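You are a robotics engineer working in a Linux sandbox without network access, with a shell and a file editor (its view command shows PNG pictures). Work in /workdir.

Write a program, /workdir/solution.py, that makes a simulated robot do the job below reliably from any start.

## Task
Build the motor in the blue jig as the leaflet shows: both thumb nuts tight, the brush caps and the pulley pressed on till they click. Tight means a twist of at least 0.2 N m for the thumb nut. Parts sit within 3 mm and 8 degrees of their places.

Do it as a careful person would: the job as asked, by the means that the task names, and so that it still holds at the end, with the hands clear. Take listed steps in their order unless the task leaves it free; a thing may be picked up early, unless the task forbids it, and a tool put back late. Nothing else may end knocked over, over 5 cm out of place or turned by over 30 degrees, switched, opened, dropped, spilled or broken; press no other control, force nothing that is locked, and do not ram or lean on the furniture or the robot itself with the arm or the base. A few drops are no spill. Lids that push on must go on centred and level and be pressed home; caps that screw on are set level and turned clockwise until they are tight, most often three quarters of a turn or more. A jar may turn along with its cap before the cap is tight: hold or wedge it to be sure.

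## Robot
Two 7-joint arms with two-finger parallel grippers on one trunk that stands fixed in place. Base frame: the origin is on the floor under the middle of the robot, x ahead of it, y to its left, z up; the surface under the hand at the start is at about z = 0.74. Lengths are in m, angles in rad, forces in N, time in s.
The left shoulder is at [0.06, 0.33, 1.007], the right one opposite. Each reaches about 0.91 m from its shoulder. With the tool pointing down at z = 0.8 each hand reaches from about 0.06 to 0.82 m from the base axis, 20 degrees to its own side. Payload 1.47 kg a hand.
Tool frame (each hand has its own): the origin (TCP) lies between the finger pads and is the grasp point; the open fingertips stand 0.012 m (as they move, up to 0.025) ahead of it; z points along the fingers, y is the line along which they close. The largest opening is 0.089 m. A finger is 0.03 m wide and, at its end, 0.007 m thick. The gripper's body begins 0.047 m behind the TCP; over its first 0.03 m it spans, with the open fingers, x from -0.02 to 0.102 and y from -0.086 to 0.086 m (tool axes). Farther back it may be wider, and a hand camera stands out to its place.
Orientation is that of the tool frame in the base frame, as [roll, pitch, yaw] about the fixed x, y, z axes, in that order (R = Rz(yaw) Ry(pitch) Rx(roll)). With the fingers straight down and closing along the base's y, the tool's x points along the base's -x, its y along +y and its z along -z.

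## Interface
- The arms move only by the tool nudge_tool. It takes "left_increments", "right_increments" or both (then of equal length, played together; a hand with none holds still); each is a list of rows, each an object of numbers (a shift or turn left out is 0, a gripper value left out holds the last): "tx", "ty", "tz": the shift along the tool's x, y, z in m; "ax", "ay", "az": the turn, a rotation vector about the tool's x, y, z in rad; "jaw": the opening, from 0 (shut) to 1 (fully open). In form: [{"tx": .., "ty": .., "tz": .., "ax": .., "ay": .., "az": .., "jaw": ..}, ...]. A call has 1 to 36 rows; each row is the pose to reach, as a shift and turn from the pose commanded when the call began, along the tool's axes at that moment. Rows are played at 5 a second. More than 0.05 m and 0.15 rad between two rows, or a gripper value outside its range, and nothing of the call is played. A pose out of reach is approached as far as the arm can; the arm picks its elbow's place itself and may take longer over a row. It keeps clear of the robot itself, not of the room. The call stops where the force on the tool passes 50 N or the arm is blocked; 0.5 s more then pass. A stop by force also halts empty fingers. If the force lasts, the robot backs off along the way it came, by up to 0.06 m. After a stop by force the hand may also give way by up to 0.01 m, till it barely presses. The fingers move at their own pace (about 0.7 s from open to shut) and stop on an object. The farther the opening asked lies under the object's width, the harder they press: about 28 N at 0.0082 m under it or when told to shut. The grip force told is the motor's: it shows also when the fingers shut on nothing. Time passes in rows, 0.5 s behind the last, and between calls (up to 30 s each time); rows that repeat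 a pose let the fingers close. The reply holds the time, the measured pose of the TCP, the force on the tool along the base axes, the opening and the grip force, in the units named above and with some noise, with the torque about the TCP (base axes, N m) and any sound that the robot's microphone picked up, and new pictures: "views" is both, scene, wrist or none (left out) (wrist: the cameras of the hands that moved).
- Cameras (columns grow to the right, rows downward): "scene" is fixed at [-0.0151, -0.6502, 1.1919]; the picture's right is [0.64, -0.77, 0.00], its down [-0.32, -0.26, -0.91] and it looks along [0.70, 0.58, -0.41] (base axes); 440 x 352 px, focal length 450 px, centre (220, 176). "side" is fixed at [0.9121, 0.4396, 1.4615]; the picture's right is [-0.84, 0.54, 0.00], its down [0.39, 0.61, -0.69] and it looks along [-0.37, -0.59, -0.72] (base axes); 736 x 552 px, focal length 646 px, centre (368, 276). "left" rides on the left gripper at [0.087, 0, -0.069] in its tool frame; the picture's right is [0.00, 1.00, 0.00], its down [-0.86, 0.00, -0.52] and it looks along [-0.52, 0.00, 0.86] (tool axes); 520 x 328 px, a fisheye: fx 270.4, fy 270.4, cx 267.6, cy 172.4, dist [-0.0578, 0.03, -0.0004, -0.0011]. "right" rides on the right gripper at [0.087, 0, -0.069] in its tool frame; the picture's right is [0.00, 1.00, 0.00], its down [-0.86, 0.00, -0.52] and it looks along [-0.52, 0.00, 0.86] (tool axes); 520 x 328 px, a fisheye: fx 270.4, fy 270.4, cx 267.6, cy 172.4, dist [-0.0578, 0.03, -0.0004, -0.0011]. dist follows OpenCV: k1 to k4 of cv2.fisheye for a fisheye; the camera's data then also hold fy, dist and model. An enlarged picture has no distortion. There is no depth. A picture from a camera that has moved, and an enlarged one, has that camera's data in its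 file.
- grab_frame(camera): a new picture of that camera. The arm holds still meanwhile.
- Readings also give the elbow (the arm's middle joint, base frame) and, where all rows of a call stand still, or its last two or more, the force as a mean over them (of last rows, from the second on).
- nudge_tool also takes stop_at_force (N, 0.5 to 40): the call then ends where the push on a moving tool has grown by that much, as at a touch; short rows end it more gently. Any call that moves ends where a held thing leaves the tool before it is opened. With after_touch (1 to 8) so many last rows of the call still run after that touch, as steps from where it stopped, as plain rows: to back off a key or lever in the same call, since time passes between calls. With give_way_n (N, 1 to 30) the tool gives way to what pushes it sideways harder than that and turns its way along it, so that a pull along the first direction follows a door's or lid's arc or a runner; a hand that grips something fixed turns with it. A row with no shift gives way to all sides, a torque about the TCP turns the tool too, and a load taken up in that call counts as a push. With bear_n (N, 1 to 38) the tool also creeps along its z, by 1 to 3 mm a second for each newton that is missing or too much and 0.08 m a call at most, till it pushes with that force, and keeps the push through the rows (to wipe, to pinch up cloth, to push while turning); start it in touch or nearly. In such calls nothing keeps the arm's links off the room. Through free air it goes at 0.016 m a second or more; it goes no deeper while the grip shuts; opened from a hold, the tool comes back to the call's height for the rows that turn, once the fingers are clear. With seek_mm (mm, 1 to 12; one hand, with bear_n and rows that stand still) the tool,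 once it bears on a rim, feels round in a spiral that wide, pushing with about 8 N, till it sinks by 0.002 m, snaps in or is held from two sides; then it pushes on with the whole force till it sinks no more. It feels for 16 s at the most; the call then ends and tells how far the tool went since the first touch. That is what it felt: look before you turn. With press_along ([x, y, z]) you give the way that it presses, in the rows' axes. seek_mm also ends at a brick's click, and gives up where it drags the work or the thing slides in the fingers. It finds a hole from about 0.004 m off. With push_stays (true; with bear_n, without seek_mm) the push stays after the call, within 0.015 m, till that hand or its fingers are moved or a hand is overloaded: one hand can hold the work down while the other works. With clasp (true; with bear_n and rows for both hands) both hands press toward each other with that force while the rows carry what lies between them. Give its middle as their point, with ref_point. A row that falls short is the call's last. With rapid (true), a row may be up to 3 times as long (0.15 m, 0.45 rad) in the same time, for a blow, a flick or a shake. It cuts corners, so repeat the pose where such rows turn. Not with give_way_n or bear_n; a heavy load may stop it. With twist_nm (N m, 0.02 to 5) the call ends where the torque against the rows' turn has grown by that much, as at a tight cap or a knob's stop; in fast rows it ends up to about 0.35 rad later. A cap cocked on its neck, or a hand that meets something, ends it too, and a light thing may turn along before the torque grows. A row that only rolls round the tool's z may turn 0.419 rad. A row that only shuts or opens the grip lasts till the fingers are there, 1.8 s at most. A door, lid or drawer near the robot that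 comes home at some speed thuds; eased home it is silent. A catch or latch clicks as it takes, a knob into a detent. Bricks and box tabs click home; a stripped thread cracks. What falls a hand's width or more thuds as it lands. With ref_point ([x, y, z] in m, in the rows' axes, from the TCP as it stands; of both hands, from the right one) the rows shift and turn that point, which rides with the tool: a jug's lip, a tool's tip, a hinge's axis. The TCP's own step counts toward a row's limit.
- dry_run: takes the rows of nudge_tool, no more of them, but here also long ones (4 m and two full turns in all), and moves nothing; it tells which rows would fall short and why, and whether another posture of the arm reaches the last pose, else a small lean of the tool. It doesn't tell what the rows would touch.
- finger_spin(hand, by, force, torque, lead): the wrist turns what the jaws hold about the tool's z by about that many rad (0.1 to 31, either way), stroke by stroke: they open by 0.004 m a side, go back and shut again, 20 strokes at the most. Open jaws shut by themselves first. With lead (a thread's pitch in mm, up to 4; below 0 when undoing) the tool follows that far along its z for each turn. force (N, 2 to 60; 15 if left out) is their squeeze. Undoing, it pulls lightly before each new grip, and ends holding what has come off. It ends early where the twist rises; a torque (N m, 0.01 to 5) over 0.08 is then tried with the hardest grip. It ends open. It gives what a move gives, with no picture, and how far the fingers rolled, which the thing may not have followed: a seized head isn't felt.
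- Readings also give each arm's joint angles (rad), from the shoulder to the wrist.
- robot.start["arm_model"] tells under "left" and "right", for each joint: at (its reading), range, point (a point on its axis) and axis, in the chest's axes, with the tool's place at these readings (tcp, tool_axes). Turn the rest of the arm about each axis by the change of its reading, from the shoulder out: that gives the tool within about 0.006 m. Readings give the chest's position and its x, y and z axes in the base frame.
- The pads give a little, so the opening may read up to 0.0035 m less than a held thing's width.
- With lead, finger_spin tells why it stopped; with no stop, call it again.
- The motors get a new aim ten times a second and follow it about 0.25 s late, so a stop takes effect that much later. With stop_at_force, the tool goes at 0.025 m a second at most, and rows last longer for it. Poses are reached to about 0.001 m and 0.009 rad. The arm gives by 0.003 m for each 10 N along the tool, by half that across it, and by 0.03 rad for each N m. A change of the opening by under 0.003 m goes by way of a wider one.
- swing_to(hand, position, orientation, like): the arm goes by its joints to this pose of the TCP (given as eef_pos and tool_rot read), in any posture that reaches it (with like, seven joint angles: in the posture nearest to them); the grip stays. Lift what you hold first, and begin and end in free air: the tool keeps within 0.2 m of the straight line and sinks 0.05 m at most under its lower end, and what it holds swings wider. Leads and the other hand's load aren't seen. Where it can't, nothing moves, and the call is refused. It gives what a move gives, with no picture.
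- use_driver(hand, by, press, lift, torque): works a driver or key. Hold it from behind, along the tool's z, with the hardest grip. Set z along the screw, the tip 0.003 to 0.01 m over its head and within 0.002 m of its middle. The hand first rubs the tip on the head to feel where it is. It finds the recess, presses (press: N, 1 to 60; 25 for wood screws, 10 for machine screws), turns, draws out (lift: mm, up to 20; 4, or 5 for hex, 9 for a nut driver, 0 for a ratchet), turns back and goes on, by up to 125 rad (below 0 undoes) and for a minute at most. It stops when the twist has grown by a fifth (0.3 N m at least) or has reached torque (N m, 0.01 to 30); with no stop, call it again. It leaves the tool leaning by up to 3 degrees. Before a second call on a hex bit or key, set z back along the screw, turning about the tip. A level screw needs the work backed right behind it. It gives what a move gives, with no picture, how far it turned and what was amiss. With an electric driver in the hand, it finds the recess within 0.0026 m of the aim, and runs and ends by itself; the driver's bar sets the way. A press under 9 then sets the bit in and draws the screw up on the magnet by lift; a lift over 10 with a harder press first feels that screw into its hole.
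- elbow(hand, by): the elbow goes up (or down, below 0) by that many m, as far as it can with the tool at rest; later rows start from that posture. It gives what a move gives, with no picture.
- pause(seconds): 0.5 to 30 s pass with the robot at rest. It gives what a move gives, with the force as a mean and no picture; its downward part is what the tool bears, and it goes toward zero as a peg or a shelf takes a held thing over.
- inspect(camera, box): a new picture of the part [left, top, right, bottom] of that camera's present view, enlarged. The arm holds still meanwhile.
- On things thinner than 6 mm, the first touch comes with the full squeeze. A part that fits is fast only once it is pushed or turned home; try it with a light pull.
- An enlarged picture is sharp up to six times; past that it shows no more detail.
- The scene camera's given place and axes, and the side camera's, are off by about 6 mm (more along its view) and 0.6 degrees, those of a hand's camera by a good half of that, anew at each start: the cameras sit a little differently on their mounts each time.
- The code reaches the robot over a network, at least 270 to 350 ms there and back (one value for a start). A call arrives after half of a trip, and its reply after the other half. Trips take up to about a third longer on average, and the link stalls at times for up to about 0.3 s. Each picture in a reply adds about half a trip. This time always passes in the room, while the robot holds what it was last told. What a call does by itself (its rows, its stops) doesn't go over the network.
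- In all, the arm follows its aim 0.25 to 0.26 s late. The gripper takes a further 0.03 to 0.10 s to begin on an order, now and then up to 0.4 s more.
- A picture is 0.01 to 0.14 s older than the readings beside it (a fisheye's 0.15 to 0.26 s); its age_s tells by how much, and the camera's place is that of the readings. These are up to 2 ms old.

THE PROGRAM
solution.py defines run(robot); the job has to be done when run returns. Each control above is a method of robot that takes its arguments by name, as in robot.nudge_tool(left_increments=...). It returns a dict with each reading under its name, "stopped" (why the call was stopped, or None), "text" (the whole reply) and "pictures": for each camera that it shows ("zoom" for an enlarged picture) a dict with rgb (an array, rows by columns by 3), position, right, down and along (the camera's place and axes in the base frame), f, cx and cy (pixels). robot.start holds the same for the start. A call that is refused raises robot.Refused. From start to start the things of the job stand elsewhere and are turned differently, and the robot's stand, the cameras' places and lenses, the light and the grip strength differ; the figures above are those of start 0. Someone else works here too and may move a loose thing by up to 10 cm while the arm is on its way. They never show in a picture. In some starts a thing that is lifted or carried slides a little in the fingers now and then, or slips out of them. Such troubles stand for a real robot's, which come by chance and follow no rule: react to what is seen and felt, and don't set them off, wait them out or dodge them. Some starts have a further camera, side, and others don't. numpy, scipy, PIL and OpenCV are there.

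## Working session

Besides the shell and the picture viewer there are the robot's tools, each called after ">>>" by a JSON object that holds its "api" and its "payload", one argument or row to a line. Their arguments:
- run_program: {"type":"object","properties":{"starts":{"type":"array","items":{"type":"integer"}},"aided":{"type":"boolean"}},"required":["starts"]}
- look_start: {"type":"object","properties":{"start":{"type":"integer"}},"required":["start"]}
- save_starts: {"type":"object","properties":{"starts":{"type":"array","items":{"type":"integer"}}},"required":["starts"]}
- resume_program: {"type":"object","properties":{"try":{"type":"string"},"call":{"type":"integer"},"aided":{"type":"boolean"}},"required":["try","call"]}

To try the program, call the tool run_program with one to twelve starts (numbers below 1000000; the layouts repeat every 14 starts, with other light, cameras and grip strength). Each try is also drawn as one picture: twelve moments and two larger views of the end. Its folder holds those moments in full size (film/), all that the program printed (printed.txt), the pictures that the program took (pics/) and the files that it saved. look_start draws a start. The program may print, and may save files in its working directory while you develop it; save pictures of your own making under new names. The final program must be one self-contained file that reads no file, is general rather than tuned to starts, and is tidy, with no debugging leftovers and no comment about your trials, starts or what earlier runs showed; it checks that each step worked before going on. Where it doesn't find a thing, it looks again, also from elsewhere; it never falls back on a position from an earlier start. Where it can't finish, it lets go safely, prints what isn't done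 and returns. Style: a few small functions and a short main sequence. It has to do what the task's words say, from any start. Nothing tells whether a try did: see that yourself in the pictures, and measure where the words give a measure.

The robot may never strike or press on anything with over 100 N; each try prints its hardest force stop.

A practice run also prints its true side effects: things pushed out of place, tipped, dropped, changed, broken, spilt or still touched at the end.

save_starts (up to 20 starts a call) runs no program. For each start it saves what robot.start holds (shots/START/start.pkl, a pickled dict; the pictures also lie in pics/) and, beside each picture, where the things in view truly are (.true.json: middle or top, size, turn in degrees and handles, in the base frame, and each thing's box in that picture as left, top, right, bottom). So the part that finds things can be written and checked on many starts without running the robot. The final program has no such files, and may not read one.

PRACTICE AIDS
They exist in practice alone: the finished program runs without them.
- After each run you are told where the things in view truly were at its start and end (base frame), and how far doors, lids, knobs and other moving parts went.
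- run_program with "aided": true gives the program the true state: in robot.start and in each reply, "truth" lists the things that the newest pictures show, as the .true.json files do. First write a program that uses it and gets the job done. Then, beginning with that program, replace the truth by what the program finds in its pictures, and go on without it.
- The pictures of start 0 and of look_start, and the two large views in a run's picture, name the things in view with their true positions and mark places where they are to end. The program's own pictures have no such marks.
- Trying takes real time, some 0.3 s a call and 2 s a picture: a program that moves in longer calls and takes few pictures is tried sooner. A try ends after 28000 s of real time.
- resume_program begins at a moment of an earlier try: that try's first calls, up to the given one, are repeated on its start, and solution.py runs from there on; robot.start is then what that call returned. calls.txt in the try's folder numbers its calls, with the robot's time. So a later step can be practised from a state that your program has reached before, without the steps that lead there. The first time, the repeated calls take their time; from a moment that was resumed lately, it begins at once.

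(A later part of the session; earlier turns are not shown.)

```bash
cd /workdir && cat src/a_geom.py src/b_parts.py src/c_view.py src/d_hand.py
```

```text
"""Builds the sewing machine motor in the blue jig.

Lengths are in mm, angles in rad, poses are 4 x 4 matrices in the robot's base frame.
A part's own frame has its origin in the middle of its foot and z pointing up.
"""
import itertools
import re
from contextlib import suppress
from copy import copy
from dataclasses import dataclass, replace
from functools import cache, cached_property

import cv2
import numpy as np
from scipy import ndimage
from scipy.optimize import least_squares
from scipy.spatial import ConvexHull
from scipy.spatial.transform import Rotation

PI = np.pi
inv, norm = np.linalg.inv, np.linalg.norm


class Trouble(Exception):
    """A step did not work out."""


# ---------------------------------------------------------------- geometry

def pose(x=0.0, y=0.0, z=0.0, yaw=0.0, pitch=0.0, roll=0.0):
    matrix = np.eye(4)
    matrix[:3, :3] = Rotation.from_euler("xyz", [roll, pitch, yaw]).as_matrix()
    matrix[:3, 3] = x, y, z
    return matrix


def twist(vector):
    """The pose of a shift and a rotation vector."""
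    matrix = np.eye(4)
    matrix[:3, :3] = cv2.Rodrigues(np.array(vector[3:], float))[0]
    matrix[:3, 3] = vector[:3]
    return matrix


def untwist(matrix):
    return np.r_[matrix[:3, 3], Rotation.from_matrix(matrix[:3, :3]).as_rotvec()]


def carry(matrix, points):
    return np.asarray(points) @ matrix[:3, :3].T + matrix[:3, 3]


def raised(matrix, height):
    return pose(z=height) @ matrix


def wrap(angle):
    return (angle + PI) % (2 * PI) - PI


def bearing(vector):
    return np.arctan2(vector[1], vector[0])


def apart(a, b):
    """The level distance between two poses."""
    return norm(a[:2, 3] - b[:2, 3])


def circle(radius, z, x=0.0, y=0.0):
    angles = np.linspace(0, 2 * PI, 32 if radius > 7 else 16, endpoint=False)
    return np.c_[x + radius * np.cos(angles), y + radius * np.sin(angles), np.full(len(angles), z)]


def oblong(half_x, half_y, z, x=0.0, y=0.0):
    return np.array([[x + a * half_x, y + b * half_y, z] for a, b in ((1, 1), (-1, 1), (-1, -1), (1, -1))])


class Solid:
    """A convex body, given by its level rims from the bottom up."""

    def __init__(self, *rims):
        self.rims = rims
        self.corners = np.vstack(rims)
        self.faces = np.unique(ConvexHull(self.corners).equations.round(5), axis=0)

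    def hides(self, points, eye, slack=0.0):
        """Which of the points it hides from the eye (all in its own frame)."""
        rays = eye - points
        rays /= norm(rays, axis=1)[:, None]
        outside = points @ self.faces[:, :3].T + self.faces[:, 3] + 0.05
        slope = rays @ self.faces[:, :3].T + 1e-12
        enter = np.where(slope < 0, -outside / slope, 0).max(axis=1)
        leave = np.where(slope > 0, -outside / slope, np.inf).min(axis=1)
        return leave > np.maximum(enter, slack)


def lathe(*profile, x=0.0, y=0.0):
    return Solid(*(circle(radius, z, x, y) for radius, z in profile))


def rod(radius, low, high, bevel=0.0, x=0.0, y=0.0):
    if not bevel:
        return lathe((radius, low), (radius, high), x=x, y=y)
    return lathe((radius, low + bevel), (radius, high - bevel), (radius - bevel, high), x=x, y=y)


def block(half_x, half_y, low, high, bevel=0.0, x=0.0, y=0.0):
    rims = [oblong(half_x, half_y, z, x, y) for z in (low + bevel, high - bevel)]
    return Solid(*rims, *([oblong(half_x - bevel, half_y - bevel, high, x, y)] if bevel else []))


# ---------------------------------------------------------------- the parts

@dataclass(frozen=True)
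class Hold:
    """A way to hold a part: across a width, between two heights, at a place along its x, the camera toward a yaw."""
    width: float
    low: float
    high: float
    x: float = 0.0
    yaw: float = 0.0


@dataclass(eq=False)
class Kind:
    """The shape and look of a kind of part, and how it is gripped."""
    name: str
    solids: list
    marks: list                 # further edges that show from above, such as bores
    tone: tuple = ()            # its colour, as View.tones measures it
    patch: tuple = ()           # inner radius, outer radius and height of a ring that has this colour
    holds: tuple = ()
    turns: int = 24             # how many turns about its z look alike; 24 stands for a round part
    count: int = 1
    reversible: bool = False    # whether it is the same upside down
    under: tuple = ()           # further edges that show from below
    rests: tuple = ((90, 0),)   # how it may lie after a fall: its tilt, and its turn about its own z, in degrees

    def __post_init__(self):
        self.corners = np.vstack([solid.corners for solid in self.solids])
        self.height = self.corners[:, 2].max()
        self.middle = np.array([0.0, 0.0, self.height / 2])
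        self.radius = norm(self.corners[:, :2], axis=1).max()
        self.size = norm(self.corners - self.middle, axis=1).max()
        self.thinnest = min(np.ptp(solid.corners[:, :2], axis=0).min() for solid in self.solids)
        volumes = [ConvexHull(solid.corners).volume for solid in self.solids]
        self.area = 1.3 * sum(volumes) ** (2 / 3)
        self.centre = np.r_[0, 0, np.average([solid.corners[[0, -1], 2].mean() for solid in self.solids], 0, volumes)]
        self.toppled = [pose(pitch=tilt) @ pose(yaw=turn) for tilt, turn in np.radians(self.rests)]
        self.flip = pose(z=self.height, roll=PI)
        if self.reversible:
            self.under = [carry(self.flip, mark) for mark in self.marks]

    def resting(self, attitude):
        """The attitude, with the part's middle over the origin and its lowest point at z = 0."""
        lowest = min(0.0, carry(attitude, self.corners)[:, 2].min())
        return pose(*-carry(attitude, self.middle)[:2], -lowest) @ attitude


@dataclass(eq=False)
class Thing:
    kind: Kind
    place: np.ndarray

    def __iter__(self):
        return iter((self.kind, self.place))

    @property
    def middle(self):
        return carry(self.place, self.kind.middle)

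    @property
    def lowest(self):
        return carry(self.place, self.kind.corners)[:, 2].min()

    @property
    def highest(self):
        return carry(self.place, self.kind.corners)[:, 2].max()

    @property
    def upright(self):
        return self.place[2, 2] > 0.9

    def matches(self, other, distance, angle):
        """Whether it is the same kind of thing, within a distance and an angle of a pose that looks like the other's."""
        x, _, z = np.diag(inv(other.place) @ self.place)[:3]
        alike = min(abs(z) if self.kind.reversible else z, abs(x) if self.kind.turns == 2 else 1.0)
        return other.kind is self.kind and norm(other.middle - self.middle) < distance and alike > np.cos(angle)


STUD, BRUSH = 46.0, 40.5
BOTH = (-1, 1)
BLACK, WHITE, GREY = (-0.9, 0.14, -0.15), (0.43, 0.13, -0.1), (0.15, 0.14, -0.14)
RED, BLUE, NAVY, BROWN = (-0.3, 0.75, -0.03), (-0.1, -0.22, -0.44), (-0.2, -0.04, -0.38), (-0.66, 0.57, 0.12)
BRASS, BRONZE, COPPER, WOOD = (-0.43, 0.35, 0.78), (-0.45, 0.47, 0.38), (-0.7, 0.62, 0.42), (0.0, 0.37, 0.26)


def ring_kind(name, radius, bore, tone, count):
    return Kind(name, [rod(radius, 0, 8, 0.8)], [circle(bore, 7.2), circle(bore + 0.8, 8)],
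                tone, (bore + 0.5, radius - 0.5, 7), [Hold(2 * radius, 1.7, 8)], count=count, reversible=True)


JIG = Kind("jig", [block(65, 42, 0, 10, 0.9)],
           [circle(3.9, 10, 57 * a, 34 * b) for a in BOTH for b in BOTH], NAVY, (0, 70, 7), turns=2)
SOCKET = Kind("socket", [rod(19, 5, 24, 1)], [circle(4.6, 23), circle(5.6, 24)], WOOD, (6, 18, 20))
STUDDED_BELL = Kind(
    "studded end bell",
    [rod(29, 0.6, 17.4), Solid(*(np.vstack([circle(7.5, z, STUD)[np.r_[24:32, 0:9]], circle(7.5, z, -STUD)[8:25]])
                                 for z in (0.5, 9.7)))]
    + [lathe((3, 10), (3, 118.5), (1.8, 120), x=STUD * side) for side in BOTH],
    [circle(25.5, 17.7), circle(11.7, 17), circle(8.5, 17)], BLACK, (13, 28, 14),
    [Hold(6, low, low + 32, STUD * side, PI / 2) for low in (88, 24) for side in BOTH], turns=2,
    rests=((104, 90), (92, 68), (92, 112)))
TOP_BELL = Kind(
    "top end bell",
    [rod(29, 0, 39, 0.6), rod(12, 38, 49, 1)] + [solid for side in BOTH for solid in (
        rod(8, 31, 39, x=STUD * side), block(6.5, 7.5, 31, 39, x=34.5 * side),
        block(9.3, 11.3, 6, 21.7, y=BRUSH * side))],
    [circle(8.5, 48)] + [mark for side in BOTH for mark in (
        circle(4.1, 39, STUD * side), oblong(6.6, 8.6, 21.7, y=BRUSH * side))], BLACK, (13, 28, 36),
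    [Hold(58, 24, 39), Hold(58, 2, 24, yaw=PI / 2)], turns=2,
    under=[circle(25.5, 0.6)], rests=((60, 90), (150, 90), (56, 28), (56, 152), (170, 0)))
BUSH = Kind("bronze bush", [rod(8, 0.5, 9), rod(11, 9, 18, 1)], [circle(4.4, 17), circle(5.6, 18)],
            BRONZE, (4, 10, 14), [Hold(22, 11.3, 18)], count=2,
            under=[circle(4.4, 0.5)], rests=((90, 0), (73, 0), (180, 0)))
OIL_RING = ring_kind("oil ring", 17.5, 12.6, WHITE, 2)
COLLAR = ring_kind("thrust collar", 9, 4.5, RED, 1)
WASHER = ring_kind("thick washer", 9, 3.6, BLUE, 2)
FIELD_RING = Kind("field ring", [rod(29, 6, 46, 0.6), rod(24.5, 0, 52, 1.5)], [circle(18.7, 50.5), circle(20, 52)],
                  COPPER, (19, 24, 52), [Hold(58, 20, 46)], reversible=True)
ARMATURE = Kind(
    "armature",
    [rod(4, 0, 118, 1), lathe((10, 14), (15, 19), (15, 22)), lathe((16.5, 22), (17.2, 22.7), (17.2, 47.3), (16.5, 48)),
     lathe((15, 48), (15, 51), (10, 56)), rod(10, 55, 72, 0.8)], [],
    COPPER, (0, 10, 64), [Hold(20, 57.5, 72), Hold(34.5, 24, 46)])
SLEEVE = Kind("stud sleeve", [rod(6.5, 0, 79, 0.8)], [circle(3.6, 78.2), circle(4.4, 79)],
              BRASS, (0, 6, 64), [Hold(13, 55, 79)], count=2, reversible=True)
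NUT = Kind("thumb nut", [lathe((7, 0), (8, 1), (8, 5)), rod(12.7, 5, 15)], [circle(3.35, 15)],
           BRASS, (4, 12, 14), [Hold(26, 6, 15)], count=2,
           under=[circle(3.35, 1)], rests=((90, 0), (45, 0), (180, 0)))
CARTRIDGE = Kind("brush cartridge", [block(8, 6, 0, 20, 0.8), block(8.1, 3.9, 2.5, 11.5)], [],
                 BRASS, (0, 6, 14), [Hold(12, 12, 20), Hold(16, 12, 20, yaw=PI / 2)], turns=2, count=2,
                 rests=((90, 90), (90, 0), (180, 0)))
CAP = Kind("brush cap", [block(11.3, 9.3, 0, 14, 0.8)], [],
           BROWN, (0, 9, 7), [Hold(18.6, 2, 14), Hold(22.6, 2, 14, yaw=PI / 2)], turns=2, count=2,
           under=[oblong(8.5, 6.5, 0.5)], rests=((90, 90), (90, 0), (180, 0)))
PULLEY = Kind("pulley", [lathe((12, 0), (12, 3), (8, 7)), rod(8, 7, 9), lathe((8, 9), (12, 13), (12, 16))], [],
              GREY, (0, 11, 14), [Hold(24, 1.7, 16)], under=[circle(4.3, 0)], rests=((90, 0), (180, 0)))
PARTS = [STUDDED_BELL, TOP_BELL, FIELD_RING, SLEEVE, OIL_RING, NUT, BUSH, CARTRIDGE, CAP, COLLAR, WASHER, PULLEY,
         ARMATURE]

# The upper ends of what parts are slipped over or into, with the origin at the top.
STUD_TIP = Kind("stud", [lathe((3, -25), (3, -1.5), (1.8, 0))], [])
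STUD_TIPS = Kind("studs", [lathe((3, 100), (3, 118.5), (1.8, 120), x=STUD * side) for side in BOTH], [], turns=2)
SHAFT_TIP = Kind("shaft", [rod(4, -20, 0, 1)], [])
BOX_TOP = Kind("brush box", [block(11.3, 9.3, -16, -0.3)], [oblong(8.6, 6.6, -0.3)])
CARTRIDGE_TOP = Kind("cartridge", [block(8, 6, -20, 0, 0.8)], [])
SOCKET_TOP = Kind("socket", [rod(19, -19, 0, 1)], [circle(4.6, -1), circle(5.6, 0)])
# What may hide some of them.
SCREENS = {TOP_BELL: replace(TOP_BELL, solids=TOP_BELL.solids[:2]), BUSH: BUSH, WASHER: WASHER}


@dataclass(eq=False)
class Seat:
    """A place for a part, and the way down to it."""
    kind: Kind
    place: np.ndarray
    entry: float = 0.0      # how high over its place the part meets another one
    guide: Kind = None      # what it meets there
    short: float = 0.0      # the last bit of the way, over which it drops, is screwed or is pressed

    @property
    def in_motor(self):
        return self.entry > 0 and self.guide is not SOCKET_TOP

    @property
    def snaps(self):
        return self.in_motor and self.kind in (CAP, PULLEY)

    @property
    def most_lean(self):
        """How far the hand may lean here: in a leaning hand a part turns easily."""
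        return 0.2 if self.snaps else 0.55 if self.in_motor and self.kind is not ARMATURE else 1.42

    @cached_property
    def release(self):
        """Where the part is when the fingers let go."""
        return raised(self.place, self.short) if self.short and not self.snaps else self.place

    def filled(self, motor):
        """The part as it is once it has been put here; a nut then still has its thread to go."""
        return Thing(self.kind, motor @ (self.release if self.kind is NUT else self.place))


# The leaflet's steps, with the places in the frame of the motor.
LEAFLET = [
    Seat(STUDDED_BELL, pose(), 20),
    Seat(BUSH, pose(z=8), 10),
    Seat(OIL_RING, pose(z=10), 16, short=8),
    Seat(FIELD_RING, pose(z=12), 8),
    Seat(ARMATURE, pose(z=10), 38),
    Seat(COLLAR, pose(z=82), 46, SHAFT_TIP),
    *(Seat(SLEEVE, pose(STUD * side, 0, 10), 110, STUD_TIP) for side in BOTH),
    Seat(TOP_BELL, pose(z=58), 34),
    Seat(OIL_RING, pose(z=97), 10),
    Seat(BUSH, pose(z=97), 31, SHAFT_TIP),
    *(Seat(WASHER, pose(STUD * side, 0, 97), 23, STUD_TIP) for side in BOTH),
    *(Seat(NUT, pose(STUD * side, 0, 105), 15, STUD_TIP, short=6) for side in BOTH),
    *(Seat(CARTRIDGE, pose(0, BRUSH * side, 70, PI / 2), 10, BOX_TOP) for side in BOTH),
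    *(Seat(CAP, pose(0, BRUSH * side, 80, PI / 2), 10, CARTRIDGE_TOP, short=8) for side in BOTH),
    Seat(PULLEY, pose(z=118), 10, SHAFT_TIP, short=1.5),
]


# ---------------------------------------------------------------- pictures

def camera_pose(picture):
    matrix = pose(*1000 * np.array(picture["position"]))
    matrix[:3, :3] = Rotation.from_matrix(np.array([picture[k] for k in ("right", "down", "along")]).T).as_matrix()
    return matrix


def bodies(things):
    return [(solid, place) for kind, place in things for solid in kind.solids]


def likeness(tones, tone):
    return np.exp(-0.5 * norm((tones - tone) / (np.abs(tone) * 0.2 + [0.3, 0.04, 0.05]), axis=-1) ** 2)


class View:
    """A picture with its camera, and with the gripper that may stand in it."""

    def __init__(self, picture, camera, tool=None, opening=0.0):
        self.rgb = np.asarray(picture["rgb"], np.float32)
        self.size = np.array(self.rgb.shape[1::-1])
        self.focal, self.centre = picture["f"], np.array([picture["cx"], picture["cy"]]) - 0.5
        self.fisheye = picture["dist"] if picture.get("model") == "fisheye" else None
        self.camera, self.tool = camera, tool
        self.fingers = [(block(half_x, half_y, back, front, x=x, y=y), tool)
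                        for x, y, half_x, half_y, back, front in (finger_boxes(opening) if tool is not None else ())]

    def pixels(self, local):
        if self.fisheye is None:
            return self.centre + self.focal * local[:, :2] / np.maximum(local[:, 2:], 1.0)
        radius = np.hypot(local[:, 0], local[:, 1]) + 1e-9
        angle = np.minimum(np.arctan2(radius, local[:, 2]), 1.5)
< truncated lines 349-438 >
...     # the camera flattens what is nearly white
        slope = norm(ndimage.gaussian_filter1d(shades, 1.3, axis=1, order=1, mode="nearest"), axis=2)
        self.strength = slope / (slope + 0.06)

    def shift(self, place, camera=None):
        """How many pixels each point moves along its normal for another pose of the part or the camera."""
        local = carry(inv(self.view.camera if camera is None else camera) @ place, self.points)
        return np.sum((self.view.pixels(local) - self.spots) * self.normals, axis=1)

    def nearest(self):
        """For each point, how many pixels off the nearest clear edge lies, and how strong that is."""
        left, middle, right = self.strength[:, :-2], self.strength[:, 1:-1], self.strength[:, 2:]
        offsets = np.arange(1 - self.half, self.half) + (right - left) / (4 * middle - 2 * left - 2 * right + 1e-9)
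        peaks = np.where((middle > left) & (middle >= right), middle, 0.0)
        best = np.arange(len(peaks)), np.argmax(peaks / (1 + (offsets / 4) ** 2), axis=1)
        return np.where(peaks[best] > 0, offsets[best] * self.step, 99.0), peaks[best]


ON_TABLE, SHIFTS, UPRIGHT = np.eye(6)[[0, 1, 5]], np.eye(6)[:3], np.eye(6)[[0, 1, 2, 5]]


def fit(views, kind, place, ways=ON_TABLE, spans=(4.0, 1.5, 0.6), others=()):
    """Lays a part's edges on those in the views, by shifts and turns about its middle (rows of ways).

    Returns the pose, and the share of its edges that the views bear out.
    """
    if kind.turns > 2:
        ways = ways[abs(ways[:, 3:] @ place[:3, 2]) < 0.9]
    ways = ways / [1, 1, 1, kind.size, kind.size, kind.size]

    def moved(amounts):
        centre = pose(*carry(place, kind.middle))
        return centre @ twist(amounts @ ways) @ inv(centre) @ place

    for span in spans:
        found = [edges for view in views if len((edges := Edges(view, kind, place, span, others)).points) >= 20]
        if not found:
            return place, 0.0
        slopes = [np.array([edges.shift(moved(0.1 * way)) / 0.1 for way in np.eye(len(ways))]) for edges in found]
        trials = np.array(list(itertools.product(np.linspace(-span, span, 17 - 2 * len(ways)), repeat=len(ways))))
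        merit = 0.0
        for edges, slope in zip(found, slopes):
            columns = np.clip(np.rint(trials @ slope / edges.step).astype(int) + edges.half, 0, 2 * edges.half)
            merit = merit + edges.strength[np.arange(len(edges.points)), columns].sum(axis=1)
        place = moved(trials[np.argmax(merit)])
    found = [edges for view in views if len((edges := Edges(view, kind, place, 0.4, others)).points) >= 20]
    if not found:
        return place, 0.0
    slope = np.hstack([[edges.shift(moved(0.1 * way)) / 0.1 for way in np.eye(len(ways))] for edges in found]).T
    offsets, strength = np.hstack([edges.nearest() for edges in found])
    play = np.concatenate([np.full(len(edges.points), max(1.0, 0.3 * edges.scale)) for edges in found])
    amounts = np.zeros(len(ways))
    for _ in range(6):
        weights = strength / (1 + ((offsets - slope @ amounts) / play) ** 2) ** 2
        amounts = np.linalg.solve(slope.T * weights @ slope + 0.1 * np.eye(len(ways)), slope.T @ (weights * offsets))
    return moved(amounts), np.mean((abs(offsets - slope @ amounts) < play) & (strength > 0.2))


def best_of(*hits):
    """Of several results of fit, the one that the views bear out best."""
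    return max(hits, key=lambda hit: hit[1])


def fit_leaning(views, kind, place, others):
    """The same for a part that may lean any way."""
    hits = []
    for share in (0.0, 0.15, 0.45):
        guess = place
        for span in (share * kind.size + 2, share * kind.size / 3 + 1):
            lever = guess[:3, 2] * (kind.middle[2] - kind.patch[2]) / kind.size
            turns = np.array([[*np.cross(axis, lever), *axis] for axis in guess[:3, :3].T])
            guess = fit(views, kind, fit(views, kind, guess, turns, (span,), others)[0], SHIFTS, (4,), others)[0]
        hits.append(fit(views, kind, guess, np.eye(6), (2.5, 1.2, 0.6), others))
    return best_of(*hits)


# ---------------------------------------------------------------- hands

FULL_OPENING, PAD_GIVE = 88.7, 3.6
ARM_LENGTH = 644.0
WRIST_RANGE = 2.95
WRIST_BALL = np.vstack([circle(50, -25), circle(35, -42), circle(15, -52)])
ROW_KEYS = ("tx", "ty", "tz", "ax", "ay", "az")


def tip_length(opening):
    """How far the fingertips stand ahead of the TCP: they swing on links of 55 mm."""
    return np.sqrt(55.0 ** 2 - (opening / 2 - 8.9) ** 2) - 30.0


def finger_boxes(opening):
    """The fingers as rows of (middle x, middle y, half x, half y, back z, front z) in the tool frame."""
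    half, tip = opening / 2, tip_length(opening)
    return [box for side in (-1, 1) for box in (
        (0, side * (half + 3.5), 15, 3.5, tip - 70, tip),
        (0, side * (half + 10), 9, 3.5, tip - 70, tip - 9),
        (0, side * (half + 15), 15, 8, tip - 70, tip - 36),
        (0, side * (half + 30), 9, 9, tip - 80, tip - 48),
        (0, side * (half + 44), 9, 9, tip - 100, tip - 62))]


def tool_pose(place, heading, lean=(0.0, 0.0)):
    """Fingers down, the camera toward the heading, and the whole leant about a level axis."""
    return twist([*place, *lean, 0]) @ pose(yaw=heading, roll=PI)


def heading_and_lean(tool):
    axis = np.array([tool[1, 2], -tool[0, 2], 0.0])
    lean = axis * np.arctan2(norm(axis), -tool[2, 2]) / max(norm(axis), 1e-9)
    return bearing((twist([0, 0, 0, *-lean]) @ tool)[:, 0]), lean[:2]


def backed_off(tool, height):
    """The pose, raised by a height in the plane of the pads."""
    up = np.array([0.0, 0.0, 1.0]) - tool[2, 1] * tool[:3, 1]
    return pose(*height * up / up[2]) @ tool


class Hand:
    """One arm with its gripper and its camera."""

    def __init__(self, robot, name):
        self.robot, self.name = robot, name
        self.side = 1 if name == "left" else -1
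        self.load, self.origin = None, None     # what it holds, in the tool frame, and where that came from
        self.sunk = 0.0                         # how much deeper into the fingers that has slid
        self.clicked, self.mishaps = False, []
        start = self.read(robot.start)
        self.aim = self.tool
        self.shoulder = 1000 * (np.array(start["chest position"]) + start["arm_model"][name]["point"][0])
        picture = start["pictures"].get(name) or robot.grab_frame(camera=name)["pictures"][name]
        self.given_mount = self.mount = inv(self.tool) @ camera_pose(picture)
        self.first_view = View(picture, self.tool @ self.mount, self.tool, self.opening)

    def read(self, reply):
        roll, pitch, yaw = reply[self.name + "_tool_rot"]
        self.tool = pose(*1000 * np.array(reply[self.name + "_eef_pos"]), yaw, pitch, roll)
        self.opening = 1000 * reply[self.name + "_gripper_width"]
        self.force = np.array(reply[self.name + "_wrist_force"])
        self.torque, self.squeeze = np.array(reply[self.name + "_torque"]), reply.get(self.name + "_grip_force")  #dev
        self.joints = np.array(reply[self.name + "_joint angles"])
        self.wrist = self.side * self.joints[6]
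        self.clicked |= bool(re.search("heard:.*(snap|click)", reply["text"]))
        return reply

    def outward(self, tool):
        return bearing(tool[:3, 3] - self.shoulder)

    def stretch(self, tool):
        """How far from the shoulder the wrist must at least be for this pose."""
        x, y, z = (self.shoulder - tool[:3, 3]) @ tool[:3, :3]
        return np.hypot(np.hypot(x, y) - 76.0, z + 247.0)

    def wrist_at(self, tool):
        return wrap(heading_and_lean(tool)[0] - self.outward(tool))

    def wrist_points(self, tool):
        """Points on the underside of the wrist, which stands behind the gripper and toward the shoulder."""
        inward = twist([0, 0, 0, *heading_and_lean(tool)[1], 0]) @ twist([0, 0, 0, 0, 0, self.outward(tool) + PI])
        return carry(tool, [0, 0, -247]) + 76 * inward[:3, 0] + WRIST_BALL

    def reaches(self, tool):
        off_trunk = carry(tool, [0, 0, -247])[0] > 200
        return off_trunk and self.stretch(tool) < ARM_LENGTH - 4 and abs(self.wrist_at(tool)) < WRIST_RANGE

    def upright_at(self, point, wrist=None):
        """Fingers down at a point, with the wrist at an angle or about as it is."""
        wrist = np.clip(self.wrist, -2.6, 2.6) if wrist is None else wrist
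        return tool_pose(point, bearing(point - self.shoulder) + wrist)

    def drawn_in(self, tool):
        """The pose, shifted toward the shoulder as far as the arm's length asks for."""
        out = self.outward(tool)
        for _ in range(100):
            if self.stretch(tool) < ARM_LENGTH:
                break
            tool = pose(-4 * np.cos(out), -4 * np.sin(out)) @ tool
        return tool

    def play(self, poses, opening=None, **options):
        """Runs the poses as the rows of one call. Returns why it was stopped, or None."""
        steps = np.array([untwist(inv(self.aim) @ target) for target in poses]) / [1000, 1000, 1000, 1, 1, 1]
        steps[:, 5] = np.unwrap(steps[:, 5])
        jaw = {} if opening is None else {"jaw": float(np.clip(opening / FULL_OPENING, 0, 1))}
        rows = [dict(zip(ROW_KEYS, step), **jaw) for step in steps.round(7).tolist()]
        reply = self.read(self.robot.nudge_tool(**{self.name + "_increments": rows}, **options))
        astray = not (self.is_at(poses[-1], 12) or self.presses)
        if reply["stopped"] or "bear_n" in options or "out of reach" in reply["text"] or astray:
            self.aim = self.tool
        else:
            # The hand lands a little off at random, so one reading tells only part of where it is aimed.
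            self.aim = poses[-1] @ twist(untwist(inv(poses[-1]) @ self.tool) * 0.35 * (not self.presses))
        if self.load and (self.opening < self.load.kind.thinnest - PAD_GIVE or "left the tool" in reply["text"]):
            name, self.load = self.load.kind.name, None
            self.play([raised(self.aim, 2)] * 2, self.opening + 6)
            raise Trouble(f"the {name} slipped out of the fingers")
        return reply["stopped"]

    @property
    def presses(self):
        return norm(self.force) > 7

    @property
    def cramped(self):
        """Whether a shoulder joint is near its end; an empty hand keeps some of its range for the next load."""
        return max(abs(self.joints[[0, 2]])) > 2.75 or (self.joints[0] > 2.35 and not self.load)

    def is_at(self, tool, within=5.0):
        miss = untwist(inv(tool) @ self.tool)
        return max(norm(miss[:3]), 150 * norm(miss[3:])) < within

    def way(self, targets, step):
        """Poses along straight lines through the targets, turning the way round that the wrist allows."""
        heading, lean = heading_and_lean(self.aim)
        unwound = self.outward(self.aim) + self.wrist
        states = [np.r_[self.aim[:3, 3], unwound + wrap(heading - unwound), lean]]
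        for target in targets:
            heading, lean = heading_and_lean(target)
            turn = wrap(heading - states[-1][3])
            if abs(turn) > 0.1 and abs(states[-1][3] + turn - self.outward(target)) > 3.2:
                turn = self.outward(target) + self.wrist_at(target) - states[-1][3]
            end = np.r_[target[:3, 3], states[-1][3] + turn, lean]
            count = max(norm((end - states[-1])[:3]) / step, norm((end - states[-1])[3:]) / 0.12)
            if count > 0.02 or target is targets[-1]:
                states += [*np.linspace(states[-1], end, int(count) + 2)[1:], end]
        return [self.drawn_in(tool_pose(state[:3], state[3], state[4:])) for state in states[1:]]

    def move(self, *targets, opening=None, step=40.0):
        """Goes through free air from target to target. Tells whether it got to the last one."""
        poses = self.way(targets, step)
        poses.append(poses[-1])
        while poses:
            turns = np.cumsum([norm(untwist(inv(a) @ b)[3:]) for a, b in zip([self.aim] + poses, poses[:36])])
            count = int(np.sum(turns < 3.0))
            end = poses[count - 1]
            if stopped := self.play(poses[:count], opening):
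                raise Trouble(f"the {self.name} hand was {stopped}")
            if not self.is_at(end): log('  miss', short(inv(end) @ self.tool), self.force)  #dev
            if self.is_at(end, 20) and not (self.is_at(end) or self.presses):
                self.play([end] * 2)
            if not self.is_at(end):
                return False
            poses = poses[count:]
        return True

    def fly(self, *targets, opening=None):
        """Moves high over the table; where the arm ends up cramped, it swings into an easy posture and comes again."""
        if self.move(*targets, opening=opening) and not self.cramped:
            return
        log('  cramped', self.joints)  #dev
        easy = self.upright_at(self.shoulder + [480, -70 * self.side, 60])
        self.move(raised(self.aim, easy[2, 3] - self.aim[2, 3]))
        self.move(easy)
        with suppress(self.robot.Refused):
            self.read(self.robot.swing_to(
                hand=self.name, position=(easy[:3, 3] / 1000).tolist(), orientation=[PI, 0.0, bearing(easy[:, 0])],
                like=[-self.side * self.outward(easy), 0.5, 0, 1.8, 0, 1, self.side * self.wrist_at(easy)]))
        self.aim = self.tool
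        if not self.move(*(targets[1:] or targets), opening=opening):
            raise Trouble(f"the {self.name} arm fell short")

    def set_opening(self, opening):
        """Shuts the fingers, or opens them and waits till they are there."""
        for _ in range(3):
            self.play([self.aim] * 2, opening)
            if self.opening > opening - 2:
                return

    def roll(self, wrist, opening, dwell=1, **options):
        """Sets the opening, then rolls the wrist toward an angle. Returns why it was stopped, or None."""
        angle = self.wrist - wrist
        angles = np.linspace(0, angle, int(abs(angle) / 0.41) + 2).repeat(dwell)
        return self.play([self.aim @ pose(yaw=part) for part in angles[:36]], opening, **options)

    def look(self, point=None, radius=0.0):
        """A picture of the hand's camera: all of it, or enlarged round a point."""
        if point is None:
            picture = self.robot.grab_frame(camera=self.name)["pictures"][self.name]
        else:
            local = carry(inv(self.tool @ self.mount), point)
            lens = self.first_view
            half = np.clip(lens.focal * radius / norm(local), 43, lens.size[1] / 2 - 1)
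            middle = np.clip(lens.pixels(local[None])[0], half, lens.size - half)
            box = [int(value) for value in (*(middle - half), *(middle + half))]
            picture = self.robot.inspect(camera=self.name, box=box)["pictures"]["zoom"]
        tool = camera_pose(picture) @ inv(self.given_mount)
        tool[:3, 3] = self.tool[:3, 3]
        return View(picture, tool @ self.mount, tool, self.opening)
```

```bash
cd /workdir && cat src/e_find.py src/f_plan.py
```

```text
# ---------------------------------------------------------------- finding things

ROUGH_TABLE = 740.0
FAR = 930.0
RACK_HEIGHT, PEG_HEIGHT = 6.0, 42.0
TAPE = 0.4                          # the height given to what is only a mark on the table
WORK_PLACE, FRONT = 385.0, 338.0    # how far it reaches to either side of the jig, and toward the robot


def disc(radius):
    return np.uint8(np.hypot(*np.mgrid[-radius:radius + 1, -radius:radius + 1]) < radius + 0.5)


def median(layers, quorum=1):
    """The median of those layers that are not nan; 0 where these are too few."""
    seen = np.isfinite(layers).sum(axis=0)
    middle = np.take_along_axis(np.sort(layers, axis=0), np.array([(seen - 1) // 2, seen // 2]), axis=0)
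    return np.where(seen < quorum, 0, middle).mean(axis=0)


class Chart:
    """Several views laid onto level planes; on each plane, what lies at that height comes out sharp."""
    CELL = 2.0

    def __init__(self, views, table, low, high, earlier=None):
        self.views, self.table, self.earlier = views, table, earlier
        self.grid = np.dstack(np.meshgrid(*(np.arange(a, b, self.CELL) for a, b in zip(low, high)), indexing="ij"))
        self.planes = {}

    def layers(self, views, height):
        """The tones of each view at a height over the table; nan where it shows nothing."""
        points = np.insert(self.grid.reshape(-1, 2), 2, self.table + height, axis=1)
        layers = []
        for view in views:
            pixels = view.project(points)
            pixels[~view.frames(pixels)] = -9
            layers.append(cv2.remap(view.tones, np.float32(pixels.reshape(self.grid.shape)), None, cv2.INTER_LINEAR,
                                    borderValue=(np.nan,) * 3))
        return np.array(layers)

    def plane(self, height):
        if height not in self.planes:
            self.planes[height] = median(self.layers(self.views, height))
        return self.planes[height]

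    def likeness(self, tone, height):
        return likeness(self.plane(height), tone)

    def strange(self, things=()):
        """Where, for all the views can tell, something other than these things covers the table."""
        amounts = norm(self.layers([view.without(things) for view in self.views], 3) * np.float32([0.2, 1, 1]), axis=3)
        return np.sum(amounts > 0.07, axis=0) > np.maximum(1, 0.8 * np.isfinite(amounts).sum(axis=0))

    def clutter(self):
        """Where something clearly stands on the table."""
        tones = self.plane(7)
        strange = (norm(tones[..., 1:], axis=2) > 0.1) | (tones[..., 0] < -0.8)
        return cv2.morphologyEx(np.uint8(ndimage.binary_fill_holes(strange)), cv2.MORPH_OPEN, disc(3))

    @cached_property
    def leaflets(self):
        """Where the leaflets stand: they are wide, and reach to the back of the table."""
        labels = ndimage.label(cv2.morphologyEx(self.clutter(), cv2.MORPH_OPEN, np.ones((15, 31))))[0]
        return np.isin(labels, labels[self.grid[..., 0] > FAR - 10]) & (labels > 0)

    @cached_property
    def rack(self):
        """Where the wooden rack lies."""
        wood = cv2.morphologyEx(np.uint8(self.likeness(WOOD, 7) > 0.1), cv2.MORPH_CLOSE, disc(8))
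        return cv2.morphologyEx(wood, cv2.MORPH_OPEN, np.ones((15, 15))) > 0

    def spots(self, tone, inner, outer, height, count):
        """The best places for a ring of this tone with none of it farther outside, as (merit, point)."""
        reach = int(outer / self.CELL) + 7
        radii = self.CELL * np.hypot(*np.mgrid[-reach:reach + 1, -reach:reach + 1])
        ring, around = (radii >= inner) & (radii <= outer), abs(radii - outer - 8) < 4
        merit = cv2.filter2D(self.likeness(tone, height), -1, ring / ring.sum() - around / around.sum())
        merit[(self.earlier or self).leaflets] = 0
        peaks = (merit == ndimage.maximum_filter(merit, 13)) & (merit > max(0.08, 0.25 * merit.max()))
        found = [(value, np.r_[point, self.table + height]) for value, point in zip(merit[peaks], self.grid[peaks])]
        return sorted(found, key=lambda spot: -spot[0])[:count]

    def best_views(self, point, others, size):
        """The nearest views that show a point, and have all within a size of it in the picture."""
        surroundings = point + 0.7 * size * np.vstack([np.eye(3), -np.eye(3)])
        views = [view for view in self.views
                 if view.frames(view.project(surroundings)).all() and view.shows(point[None], others)[0]]
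        return sorted(views, key=lambda view: -view.scale(point))[:5]

    def denies(self, thing, others):
        """Whether the views show well that the thing is not at its place."""
        views = [view for view in self.best_views(thing.middle, others, thing.kind.size)
                 if view.scale(thing.middle) > 0.75]
        return len(views) > 1 and fit(views, *thing, ON_TABLE, (3, 1), others)[1] < 0.45

    def candidates(self, kind, others, attitudes=(np.eye(4),)):
        """Places where the views show such a part, apart from the other things, as (merit, thing), the best first."""
        found = []
        for attitude in attitudes:
            inner, outer, height = kind.patch
            anchor = carry(attitude, [0, 0, height])
            lowest = min(0.0, (kind.corners @ attitude[2, :3]).min())
            inner *= abs(attitude[2, 2]) > 0.99
            for merit, spot in self.spots(kind.tone, inner, outer, round(anchor[2] - lowest), kind.count + 9):
                near = [other for other in others if norm(other.middle - spot) < 110]
                views = self.best_views(spot, near, kind.size)
                if len(views) < 2 or any(covers(other, spot) for other in others):
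                    continue
                support, thing = laid_at(views, kind, pose(*-anchor) @ attitude, spot, near)
                found.append((support * merit ** 0.25, thing))
                log('   cand', kind.name, merit, support, short(thing.place))  #dev
        return sorted(found, key=lambda hit: -hit[0])

    def news(self, kind, things, ground, known, highest):
        """The patches that may be a lost part, as (merit, point), the best first.

        Such a patch lies where the table should be bare, or has the part's tone and rests on tape, the rack or a thing.
        Ground and known are the heights without and with the things.
        """
        alike = [thing for thing in things if norm(np.subtract(thing.kind.tone, kind.tone) * [0.3, 1, 1]) < 0.4]
        views, bare, found = [view.without(alike) for view in self.views], known < self.table + TAPE / 2, []
        new = ndimage.binary_fill_holes(self.strange(things) & bare)
        flat = bare if kind.tone in (WHITE, GREY) else known < self.table + 2 * TAPE
        perches = (known > ground) | (abs(ground - self.table - RACK_HEIGHT) < 1)
        ceiling = known + np.select([flat, perches], [10, kind.size + 8], -np.inf)
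        for height in range(8, highest, 6):
            like = ndimage.binary_fill_holes(likeness(median(self.layers(views, height), 3), kind.tone) > 0.15)
            perched = like & (self.table + height < ceiling)
            labels, count = ndimage.label(cv2.morphologyEx(np.uint8(new | perched), cv2.MORPH_OPEN, disc(2)))
            for patch in (labels == label for label in range(1, count + 1)):
                share = patch.sum() * self.CELL ** 2 / kind.area
                core = np.average(self.grid[patch], 0, ndimage.distance_transform_edt(patch)[patch] ** 3)
                found.append((min(share, 4 / share) * (like[patch].mean() + 0.6 * new[patch].mean()),
                              np.r_[core, self.table + height]))
            new[:] = False
        best = []
        for merit, spot in sorted(found, key=lambda hit: -hit[0]):
            if merit > 0.2 and all(norm((spot - other)[:2]) > kind.size for _, other in best):
                best.append((merit, spot))
        return best


def tone_share(views, thing):
    """How much of the thing's silhouette has its tone."""
    tones = np.vstack([view.tones[view.silhouette(bodies([thing]))] for view in views])
    return np.sum(likeness(tones, thing.kind.tone) > 0.03) / max(len(tones), 1)


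def how_it_lies(views, kind, spot, floors, others):
    """The best guess, as (support, thing), for a part near a spot that may lie any way up, and lean on other things."""
    guesses = []
    for attitude in map(kind.resting, [pose()] + kind.toppled):
        centre = carry(attitude, kind.centre)
        for z in [floors[0] + centre[2]] + [spot[2]] * bool(floors[1] > floors[0] + 1):
            guesses.append(laid_at(views, kind, pose(*-centre) @ attitude, (*spot[:2], z), others, kind.size / 6 + 4))
    found = [(0.0, None)]
    for _, guess in sorted(guesses, key=lambda hit: -hit[0])[:3]:
        place, support = fit_leaning(views, *guess, others)
        # The outline of many a part is the same upside down; only its bore or its carbon tells.
        for place, support in (place, support), fit(views, kind, place @ kind.flip, np.eye(6), (1.2, 0.6), others):
            thing = Thing(kind, place @ kind.flip if kind.reversible and place[2, 2] < 0 else place)
            log('   lean', kind.name, support, tone_share(views, thing), short(place))  #dev
            if thing.lowest > floors[0] - 2.5 and not any(thing.matches(other, 5, PI) for other in others):
                found.append((support * min(1.0, 0.6 + 4 * tone_share(views, thing)) - 0.02 * place[2, 2], thing))
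    return max(found, key=lambda hit: hit[0])


def laid_at(views, kind, attitude, spot, others, span=6):
    """The best fit, as (support, thing), of a part in this attitude at a spot, turned any way about the vertical."""
    turn = 2 * PI if abs(attitude[2, 2]) < 0.99 else PI if kind.turns == 2 else 0.0
    yaws = np.linspace(0, turn, int(turn * max(kind.size, 16) / 11) + 1, endpoint=False)
    place = max((fit(views[:3], kind, pose(*spot, yaw) @ attitude, spans=(span,)) for yaw in yaws), key=lambda hit: hit[1])[0]
    place = fit(views, kind, place, SHIFTS, (kind.height / 10 + 2, 2), others)[0]
    place, support = fit(views, kind, place, UPRIGHT, (1.5,), others)
    return support, Thing(kind, place)


def covers(thing, point):
    """Whether a point lies within the thing, as seen from above."""
    shadow = cv2.convexHull(np.float32(carry(thing.place, thing.kind.corners)[:, :2]))
    return cv2.pointPolygonTest(shadow, (float(point[0]), float(point[1])), False) > 0


def views_round(hand, jig):
    """Enlarged pictures of the jig from all sides, with the jig in different places of the lens."""
    views, middle = [], carry(jig, JIG.middle)
    outward, way = hand.outward(jig), np.copysign(1, hand.wrist)
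    for turn, lean, sight, distance in (
            (2.7, (0, 0), (0, 0.05), 290), (1.7, (0.3, -0.15), (0.45, -0.25), 270), (0.7, (0, -0.4), (-0.4, -0.3), 300),
            (-0.4, (0, -0.15), (0, 0), 270), (-1.5, (-0.3, -0.15), (0, -0.35), 250),
            (-2.6, (0, -0.35), (-0.45, -0.2), 330), (-2.7, (0, 0), (0.4, -0.3), 260)):
        tool = tool_pose((0, 0, 0), outward + way * turn, pose(yaw=outward)[:2, :2] @ lean)
        ray = np.r_[sight, 1.0]
        tool[:3, 3] = middle - carry(tool @ hand.mount, distance * ray / norm(ray))
        tool[2, 3] = max(tool[2, 3], jig[2, 3] + 185)
        hand.fly(hand.drawn_in(tool))
        views.append(hand.look(middle, 95))
    return views


def calibrate(albums, jig):
    """Finds how each camera truly sits on its hand, from that hand's views of the jig. Returns the jig's pose."""
    pairs = [(index, view) for index, album in enumerate(albums.values()) for view in album]
    views = [view for _, view in pairs]
    jig = max((fit(views[::4], JIG, jig @ pose(yaw=yaw), spans=(20, 6)) for yaw in np.arange(0, PI, PI / 8)),
              key=lambda hit: sum(fit([view], JIG, hit[0], spans=(8,))[1] for view in views[::4]))[0]
    places = [fit([view], JIG, fit([view], JIG, jig, spans=(16, 6))[0], UPRIGHT, (5, 2))[0] for view in views]
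    mounts = [hand.mount for hand in albums]
    for loss in ("soft_l1", "cauchy", "cauchy"):
        found = [(index, Edges(view, JIG, place, 0.4)) for (index, view), place in zip(pairs, places)]
        found = [(index, edges, *edges.nearest()) for index, edges in found if len(edges.points) >= 20]

        def corrected(x):
            return jig @ pose(*x[:4]), [mount @ twist(change) for mount, change in zip(mounts, x[4:].reshape(-1, 6))]

        def misfit(x):
            place, seats = corrected(x)
            return np.concatenate([(edges.shift(place, edges.view.tool @ seats[index]) - offsets) * (strength > 0.2)
                                   for index, edges, offsets, strength in found])

        jig, mounts = corrected(least_squares(misfit, np.zeros(4 + 6 * len(mounts)), loss=loss, f_scale=0.7,
                                              x_scale="jac").x)
        places = [jig] * len(views)
        for index, view in pairs:
            view.camera = view.tool @ mounts[index]
    if min(fit(album, JIG, jig, spans=())[1] for album in albums.values()) < 0.5:
        raise Trouble("the pictures of the jig do not agree")
    for hand, mount in zip(albums, mounts):
        hand.mount = mount
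    return jig


# ---------------------------------------------------------------- planning

PICK_GAP, RELEASE_GAP = 10.0, 5.0
TRAVEL_HEIGHT, MOST_FALL = 160.0, 15.0
LEANS = np.radians(sorted(range(-170, 181, 10), key=abs))


def box_points(x, y, half_x, half_y, back, front, step=3.0):
    """Points all over the surface of a box."""
    axes = [np.linspace(low, high, int((high - low) / step) + 2)
            for low, high in ((x - half_x, x + half_x), (y - half_y, y + half_y), (back, front))]
    points = np.stack(np.meshgrid(*axes, indexing="ij"), axis=-1)
    skin = np.ones(points.shape[:3], bool)
    skin[1:-1, 1:-1, 1:-1] = False
    return points[skin]


@cache
def gripper_points(width, opening):
    """The room that the gripper takes while its fingers go from an opening to a width, in the tool frame."""
    boxes = [(5, 0, 26, 52, -80, -47, 5), (0, 0, 36, 52, -170, -80, 6), (0, 0, 48, 48, -300, -170, 12),
             (-45, 0, 13, 17, -122, -81, 5), (88, 0, 17, 14, -100, -66, 5), (60, 0, 25, 6, -130, -86, 6)]
    return np.vstack([box_points(*box) for box in boxes + finger_boxes(width) + finger_boxes(opening)])


def cloud(hand):
    """Points all over the hand and its load, in the tool frame."""
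    points = gripper_points(round(hand.opening), round(hand.opening))
    return np.vstack([points, carry(hand.load.place, hand.load.kind.corners)]) if hand.load else points


class Relief:
    """The heights of all that stands on the table, to tell how much room there is for a hand that comes from above."""
    MARGINS = (1, 3, 6, 12)

    def __init__(self, corner, ground, things):
        self.corner, self.table = corner, float(ground.min())
        heights = ground.copy()
        for kind, place in things:
            for solid in kind.solids:
                points = carry(place, solid.corners)
                cells = np.rint(points[:, 1::-1] - corner[::-1]).astype(np.int32)
                shadow = cv2.fillConvexPoly(np.zeros(ground.shape, np.uint8), cv2.convexHull(cells), 1) > 0
                heights[shadow] = np.maximum(heights[shadow], points[:, 2].max())
        self.layers = [cv2.dilate(heights, disc(margin)) for margin in self.MARGINS]

    def under(self, points):
        """The heights under the points, for each of the margins."""
        cells = np.clip(np.rint(points[..., :2] - self.corner).astype(int), 0, np.array(self.layers[0].shape) - 1)
        return (layer[cells[..., 0], cells[..., 1]] for layer in self.layers)

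    def room(self, points):
        """How many of the margins the points keep."""
        return len(list(itertools.takewhile(lambda heights: np.all(points[:, 2] >= heights + 0.8), self.under(points))))


def ground_of(chart, things):
    """The table's heights, mm by mm, with all that is not one of the things: leaflets, the rack, other people's work."""
    unknown, marked = chart.clutter(), chart.strange()
    for kind, place in things:
        cells = np.int32((carry(place, kind.corners)[:, 1::-1] - chart.grid[0, 0, ::-1]) / chart.CELL)
        shadow = cv2.fillConvexPoly(np.zeros_like(unknown), cv2.convexHull(cells), 1)
        shadow = cv2.dilate(shadow, disc(int(3 + min(kind.height, 50) / 5))) > 0
        unknown[shadow] = marked[shadow] = 0
    inside = abs(chart.grid[..., 1] - chart.grid[..., 1].mean()) < WORK_PLACE
    unknown[inside] = cv2.morphologyEx(unknown, cv2.MORPH_OPEN, disc(5))[inside]
    heights = np.where(unknown, 10 + 2 * chart.CELL * ndimage.distance_transform_edt(unknown), TAPE * marked).clip(0, 120)
    heights[chart.rack] = RACK_HEIGHT
    for kind, place in things:
        if kind is SLEEVE:
            heights[norm(chart.grid - place[:2, 3], axis=2) < 4] = PEG_HEIGHT * (place[2, 2] > 0.9)
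    behind = np.cumsum(np.cumsum(chart.leaflets, axis=0) > 0, axis=0) * chart.CELL
    heights = np.maximum(heights, np.minimum(3 * behind, 290))
    return np.float32(np.kron(heights, np.ones((2, 2))) + chart.table)


def grip_on(kind, hold, lean, shift, stances):
    """The tool's pose in the part's frame, for a lean about the closing line, and how deep the pads reach.

    The fingertips go as deep as the hold allows, and stay off the table in each stance of the part.
    """
    grip = pose(hold.x, 0, (hold.low + hold.high) / 2, hold.yaw, -lean, PI)
    depth = (hold.high - hold.low) / 2
    for stance in stances:
        up, floor = np.array([0.0, 0.0, 1.0]), hold.low
        if stance[2, 2] < 0.9:
            up, floor = stance[2, :3], (kind.corners @ stance[2, :3]).min() + 1.7
        along, across, ahead = up @ grip[:3, :3]
        corner = 15 * abs(along) + along * shift + (hold.width / 2 + 12) * abs(across)
        depth = min(depth, (up @ grip[:3, 3] - floor - corner) / max(-ahead, 1e-3))
    return grip @ pose(-shift, 0, depth - tip_length(hold.width)), depth


def closes_freely(kind, grip, width):
    """Whether no other bit of the part is in the gripper's way."""
    points = carry(grip, gripper_points(width + 3, width + 3))
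    points = points[norm(points - kind.middle, axis=1) < kind.size + 2]
    return all(np.all((points @ solid.faces[:, :3].T + solid.faces[:, 3]).max(axis=1) > 1.2) for solid in kind.solids)


@dataclass
class Plan:
    """Which hand takes a thing, how, and where to. Start and goal are those of its look-alike poses that suit the grip."""
    cost: float
    hand: Hand
    thing: Thing
    width: float
    grip: np.ndarray
    start: np.ndarray
    goal: Seat


def look_alikes(seats):
    return [replace(seat, place=seat.place @ pose(yaw=yaw))
            for seat in seats for yaw in np.linspace(0, 2 * PI, seat.kind.turns, endpoint=False)]


def stance_cost(hand, relief, place, grip, width, gap):
    """What speaks against holding a part like this at a place; infinite where it cannot be done."""
    tool = place @ grip
    high = tool.copy()
    high[2, 3] += max(0.0, relief.table + TRAVEL_HEIGHT - place[2, 3])
    if not (hand.reaches(tool) and hand.reaches(high)) or relief.room(hand.wrist_points(tool)) < 2:
        return np.inf
    cost = (np.inf, 3.0, 1.2, 0.4, 0.0)[relief.room(carry(tool, gripper_points(width, width + gap)))]
    if gap == PICK_GAP:
        sight = np.linspace(carry(tool, hand.mount[:3, 3]), carry(tool, [0, 0, tip_length(width) - 4]), 50)[:-6]
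        cost += (2.0, 0.6, 0.3, 0.1, 0.0)[relief.room(sight)]
    cost += sum(3.0 for failed in hand.mishaps if norm((tool - failed) / [0.7, 0.7, 0.7, 25]) < 1)
    return cost + (hand.wrist_at(tool) / PI) ** 4 + 2 * (hand.stretch(high) / ARM_LENGTH) ** 6 + (220 / hand.stretch(tool)) ** 4


def best_stance(hand, relief, seats, grip, width, gap):
    costs = [stance_cost(hand, relief, seat.release, grip, width, gap) for seat in seats]
    return min(costs), seats[np.argmin(costs)]


def suited(seats, turn):
    """Those of the seats at which a hand, so turned against the part, points down with its closing line most level."""
    slopes = [(abs(up[1]), seat) for seat in seats if -(up := seat.place[2] @ turn)[2] > np.cos(seat.most_lean)]
    least = min([slope for slope, _ in slopes] + [0.45])
    return [seat for slope, seat in slopes if slope < least + 0.05]


def grips(kind, starts, goals):
    """The grips that suit some of the starts and some of the goals, as (cost, width, grip, those starts and goals).

    Over the table the fingers may stand out under a part that they have turned; it then falls the last bit.
    """
    for lean, hold in itertools.product(LEANS, kind.holds):
        turn = pose(yaw=hold.yaw, pitch=-lean, roll=PI)
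        ends = suited(starts, turn), suited(goals, turn)
        if not all(ends):
            continue
        stances = [min((seat.place for seat in end), key=lambda place: place[2] @ turn[:, 2]) for end in ends]
        ups = np.array([stance[2] @ turn for stance in stances])
        tilts = np.arccos(np.minimum(1.0, -ups[:, 2]))
        cost = sum(2.5 * tilts + tilts ** 4 + 10 * abs(ups[:, 1]))
        for shift in (0, 7, -7, 10, -10, 12, -12, 14, -14)[:9 if max(tilts) > 0.6 else 7 if max(tilts) > 0.3 else 5]:
            grip, depth = grip_on(kind, hold, lean, shift, stances if goals[0].entry else stances[:1])
            tips = carry(stances[1] @ grip, oblong(15, hold.width / 2 + 12, tip_length(hold.width)))
            fall = max(0.0, Thing(kind, stances[1]).lowest + 1.7 - tips[:, 2].min()) * (not goals[0].entry)
            if depth > 0.5 and fall < MOST_FALL:
                yield (cost + abs(shift) / 8 + 3 - 6 * depth / (hold.high - hold.low) + fall / 3, hold.width, grip,
                       (ends[0], [replace(seat, short=fall) for seat in ends[1]] if fall > 0.1 else ends[1]))


def plan_move(hands, relief, thing, seats):
    """The best way to take a thing to one of the seats, or None."""
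    best, least = None, np.inf
    origins = [Seat(*thing)]
    if thing.kind.reversible and not thing.upright:
        origins.append(Seat(thing.kind, thing.place @ thing.kind.flip))
    options = [option for origin in origins for option in grips(thing.kind, look_alikes([origin]), look_alikes(seats))]
    for (cost, width, grip, (starts, goals)), hand in itertools.product(sorted(options, key=lambda hit: hit[0]), hands):
        if cost >= least:
            break
        taking, start = best_stance(hand, relief, starts, grip, width, PICK_GAP)
        if cost + taking < least:
            leaving, goal = best_stance(hand, relief, goals, grip, width, RELEASE_GAP)
            if cost + taking + leaving < least and closes_freely(thing.kind, grip, width):
                least = cost + taking + leaving
                best = Plan(least, hand, thing, width, grip, start.place, goal)
    return best
```

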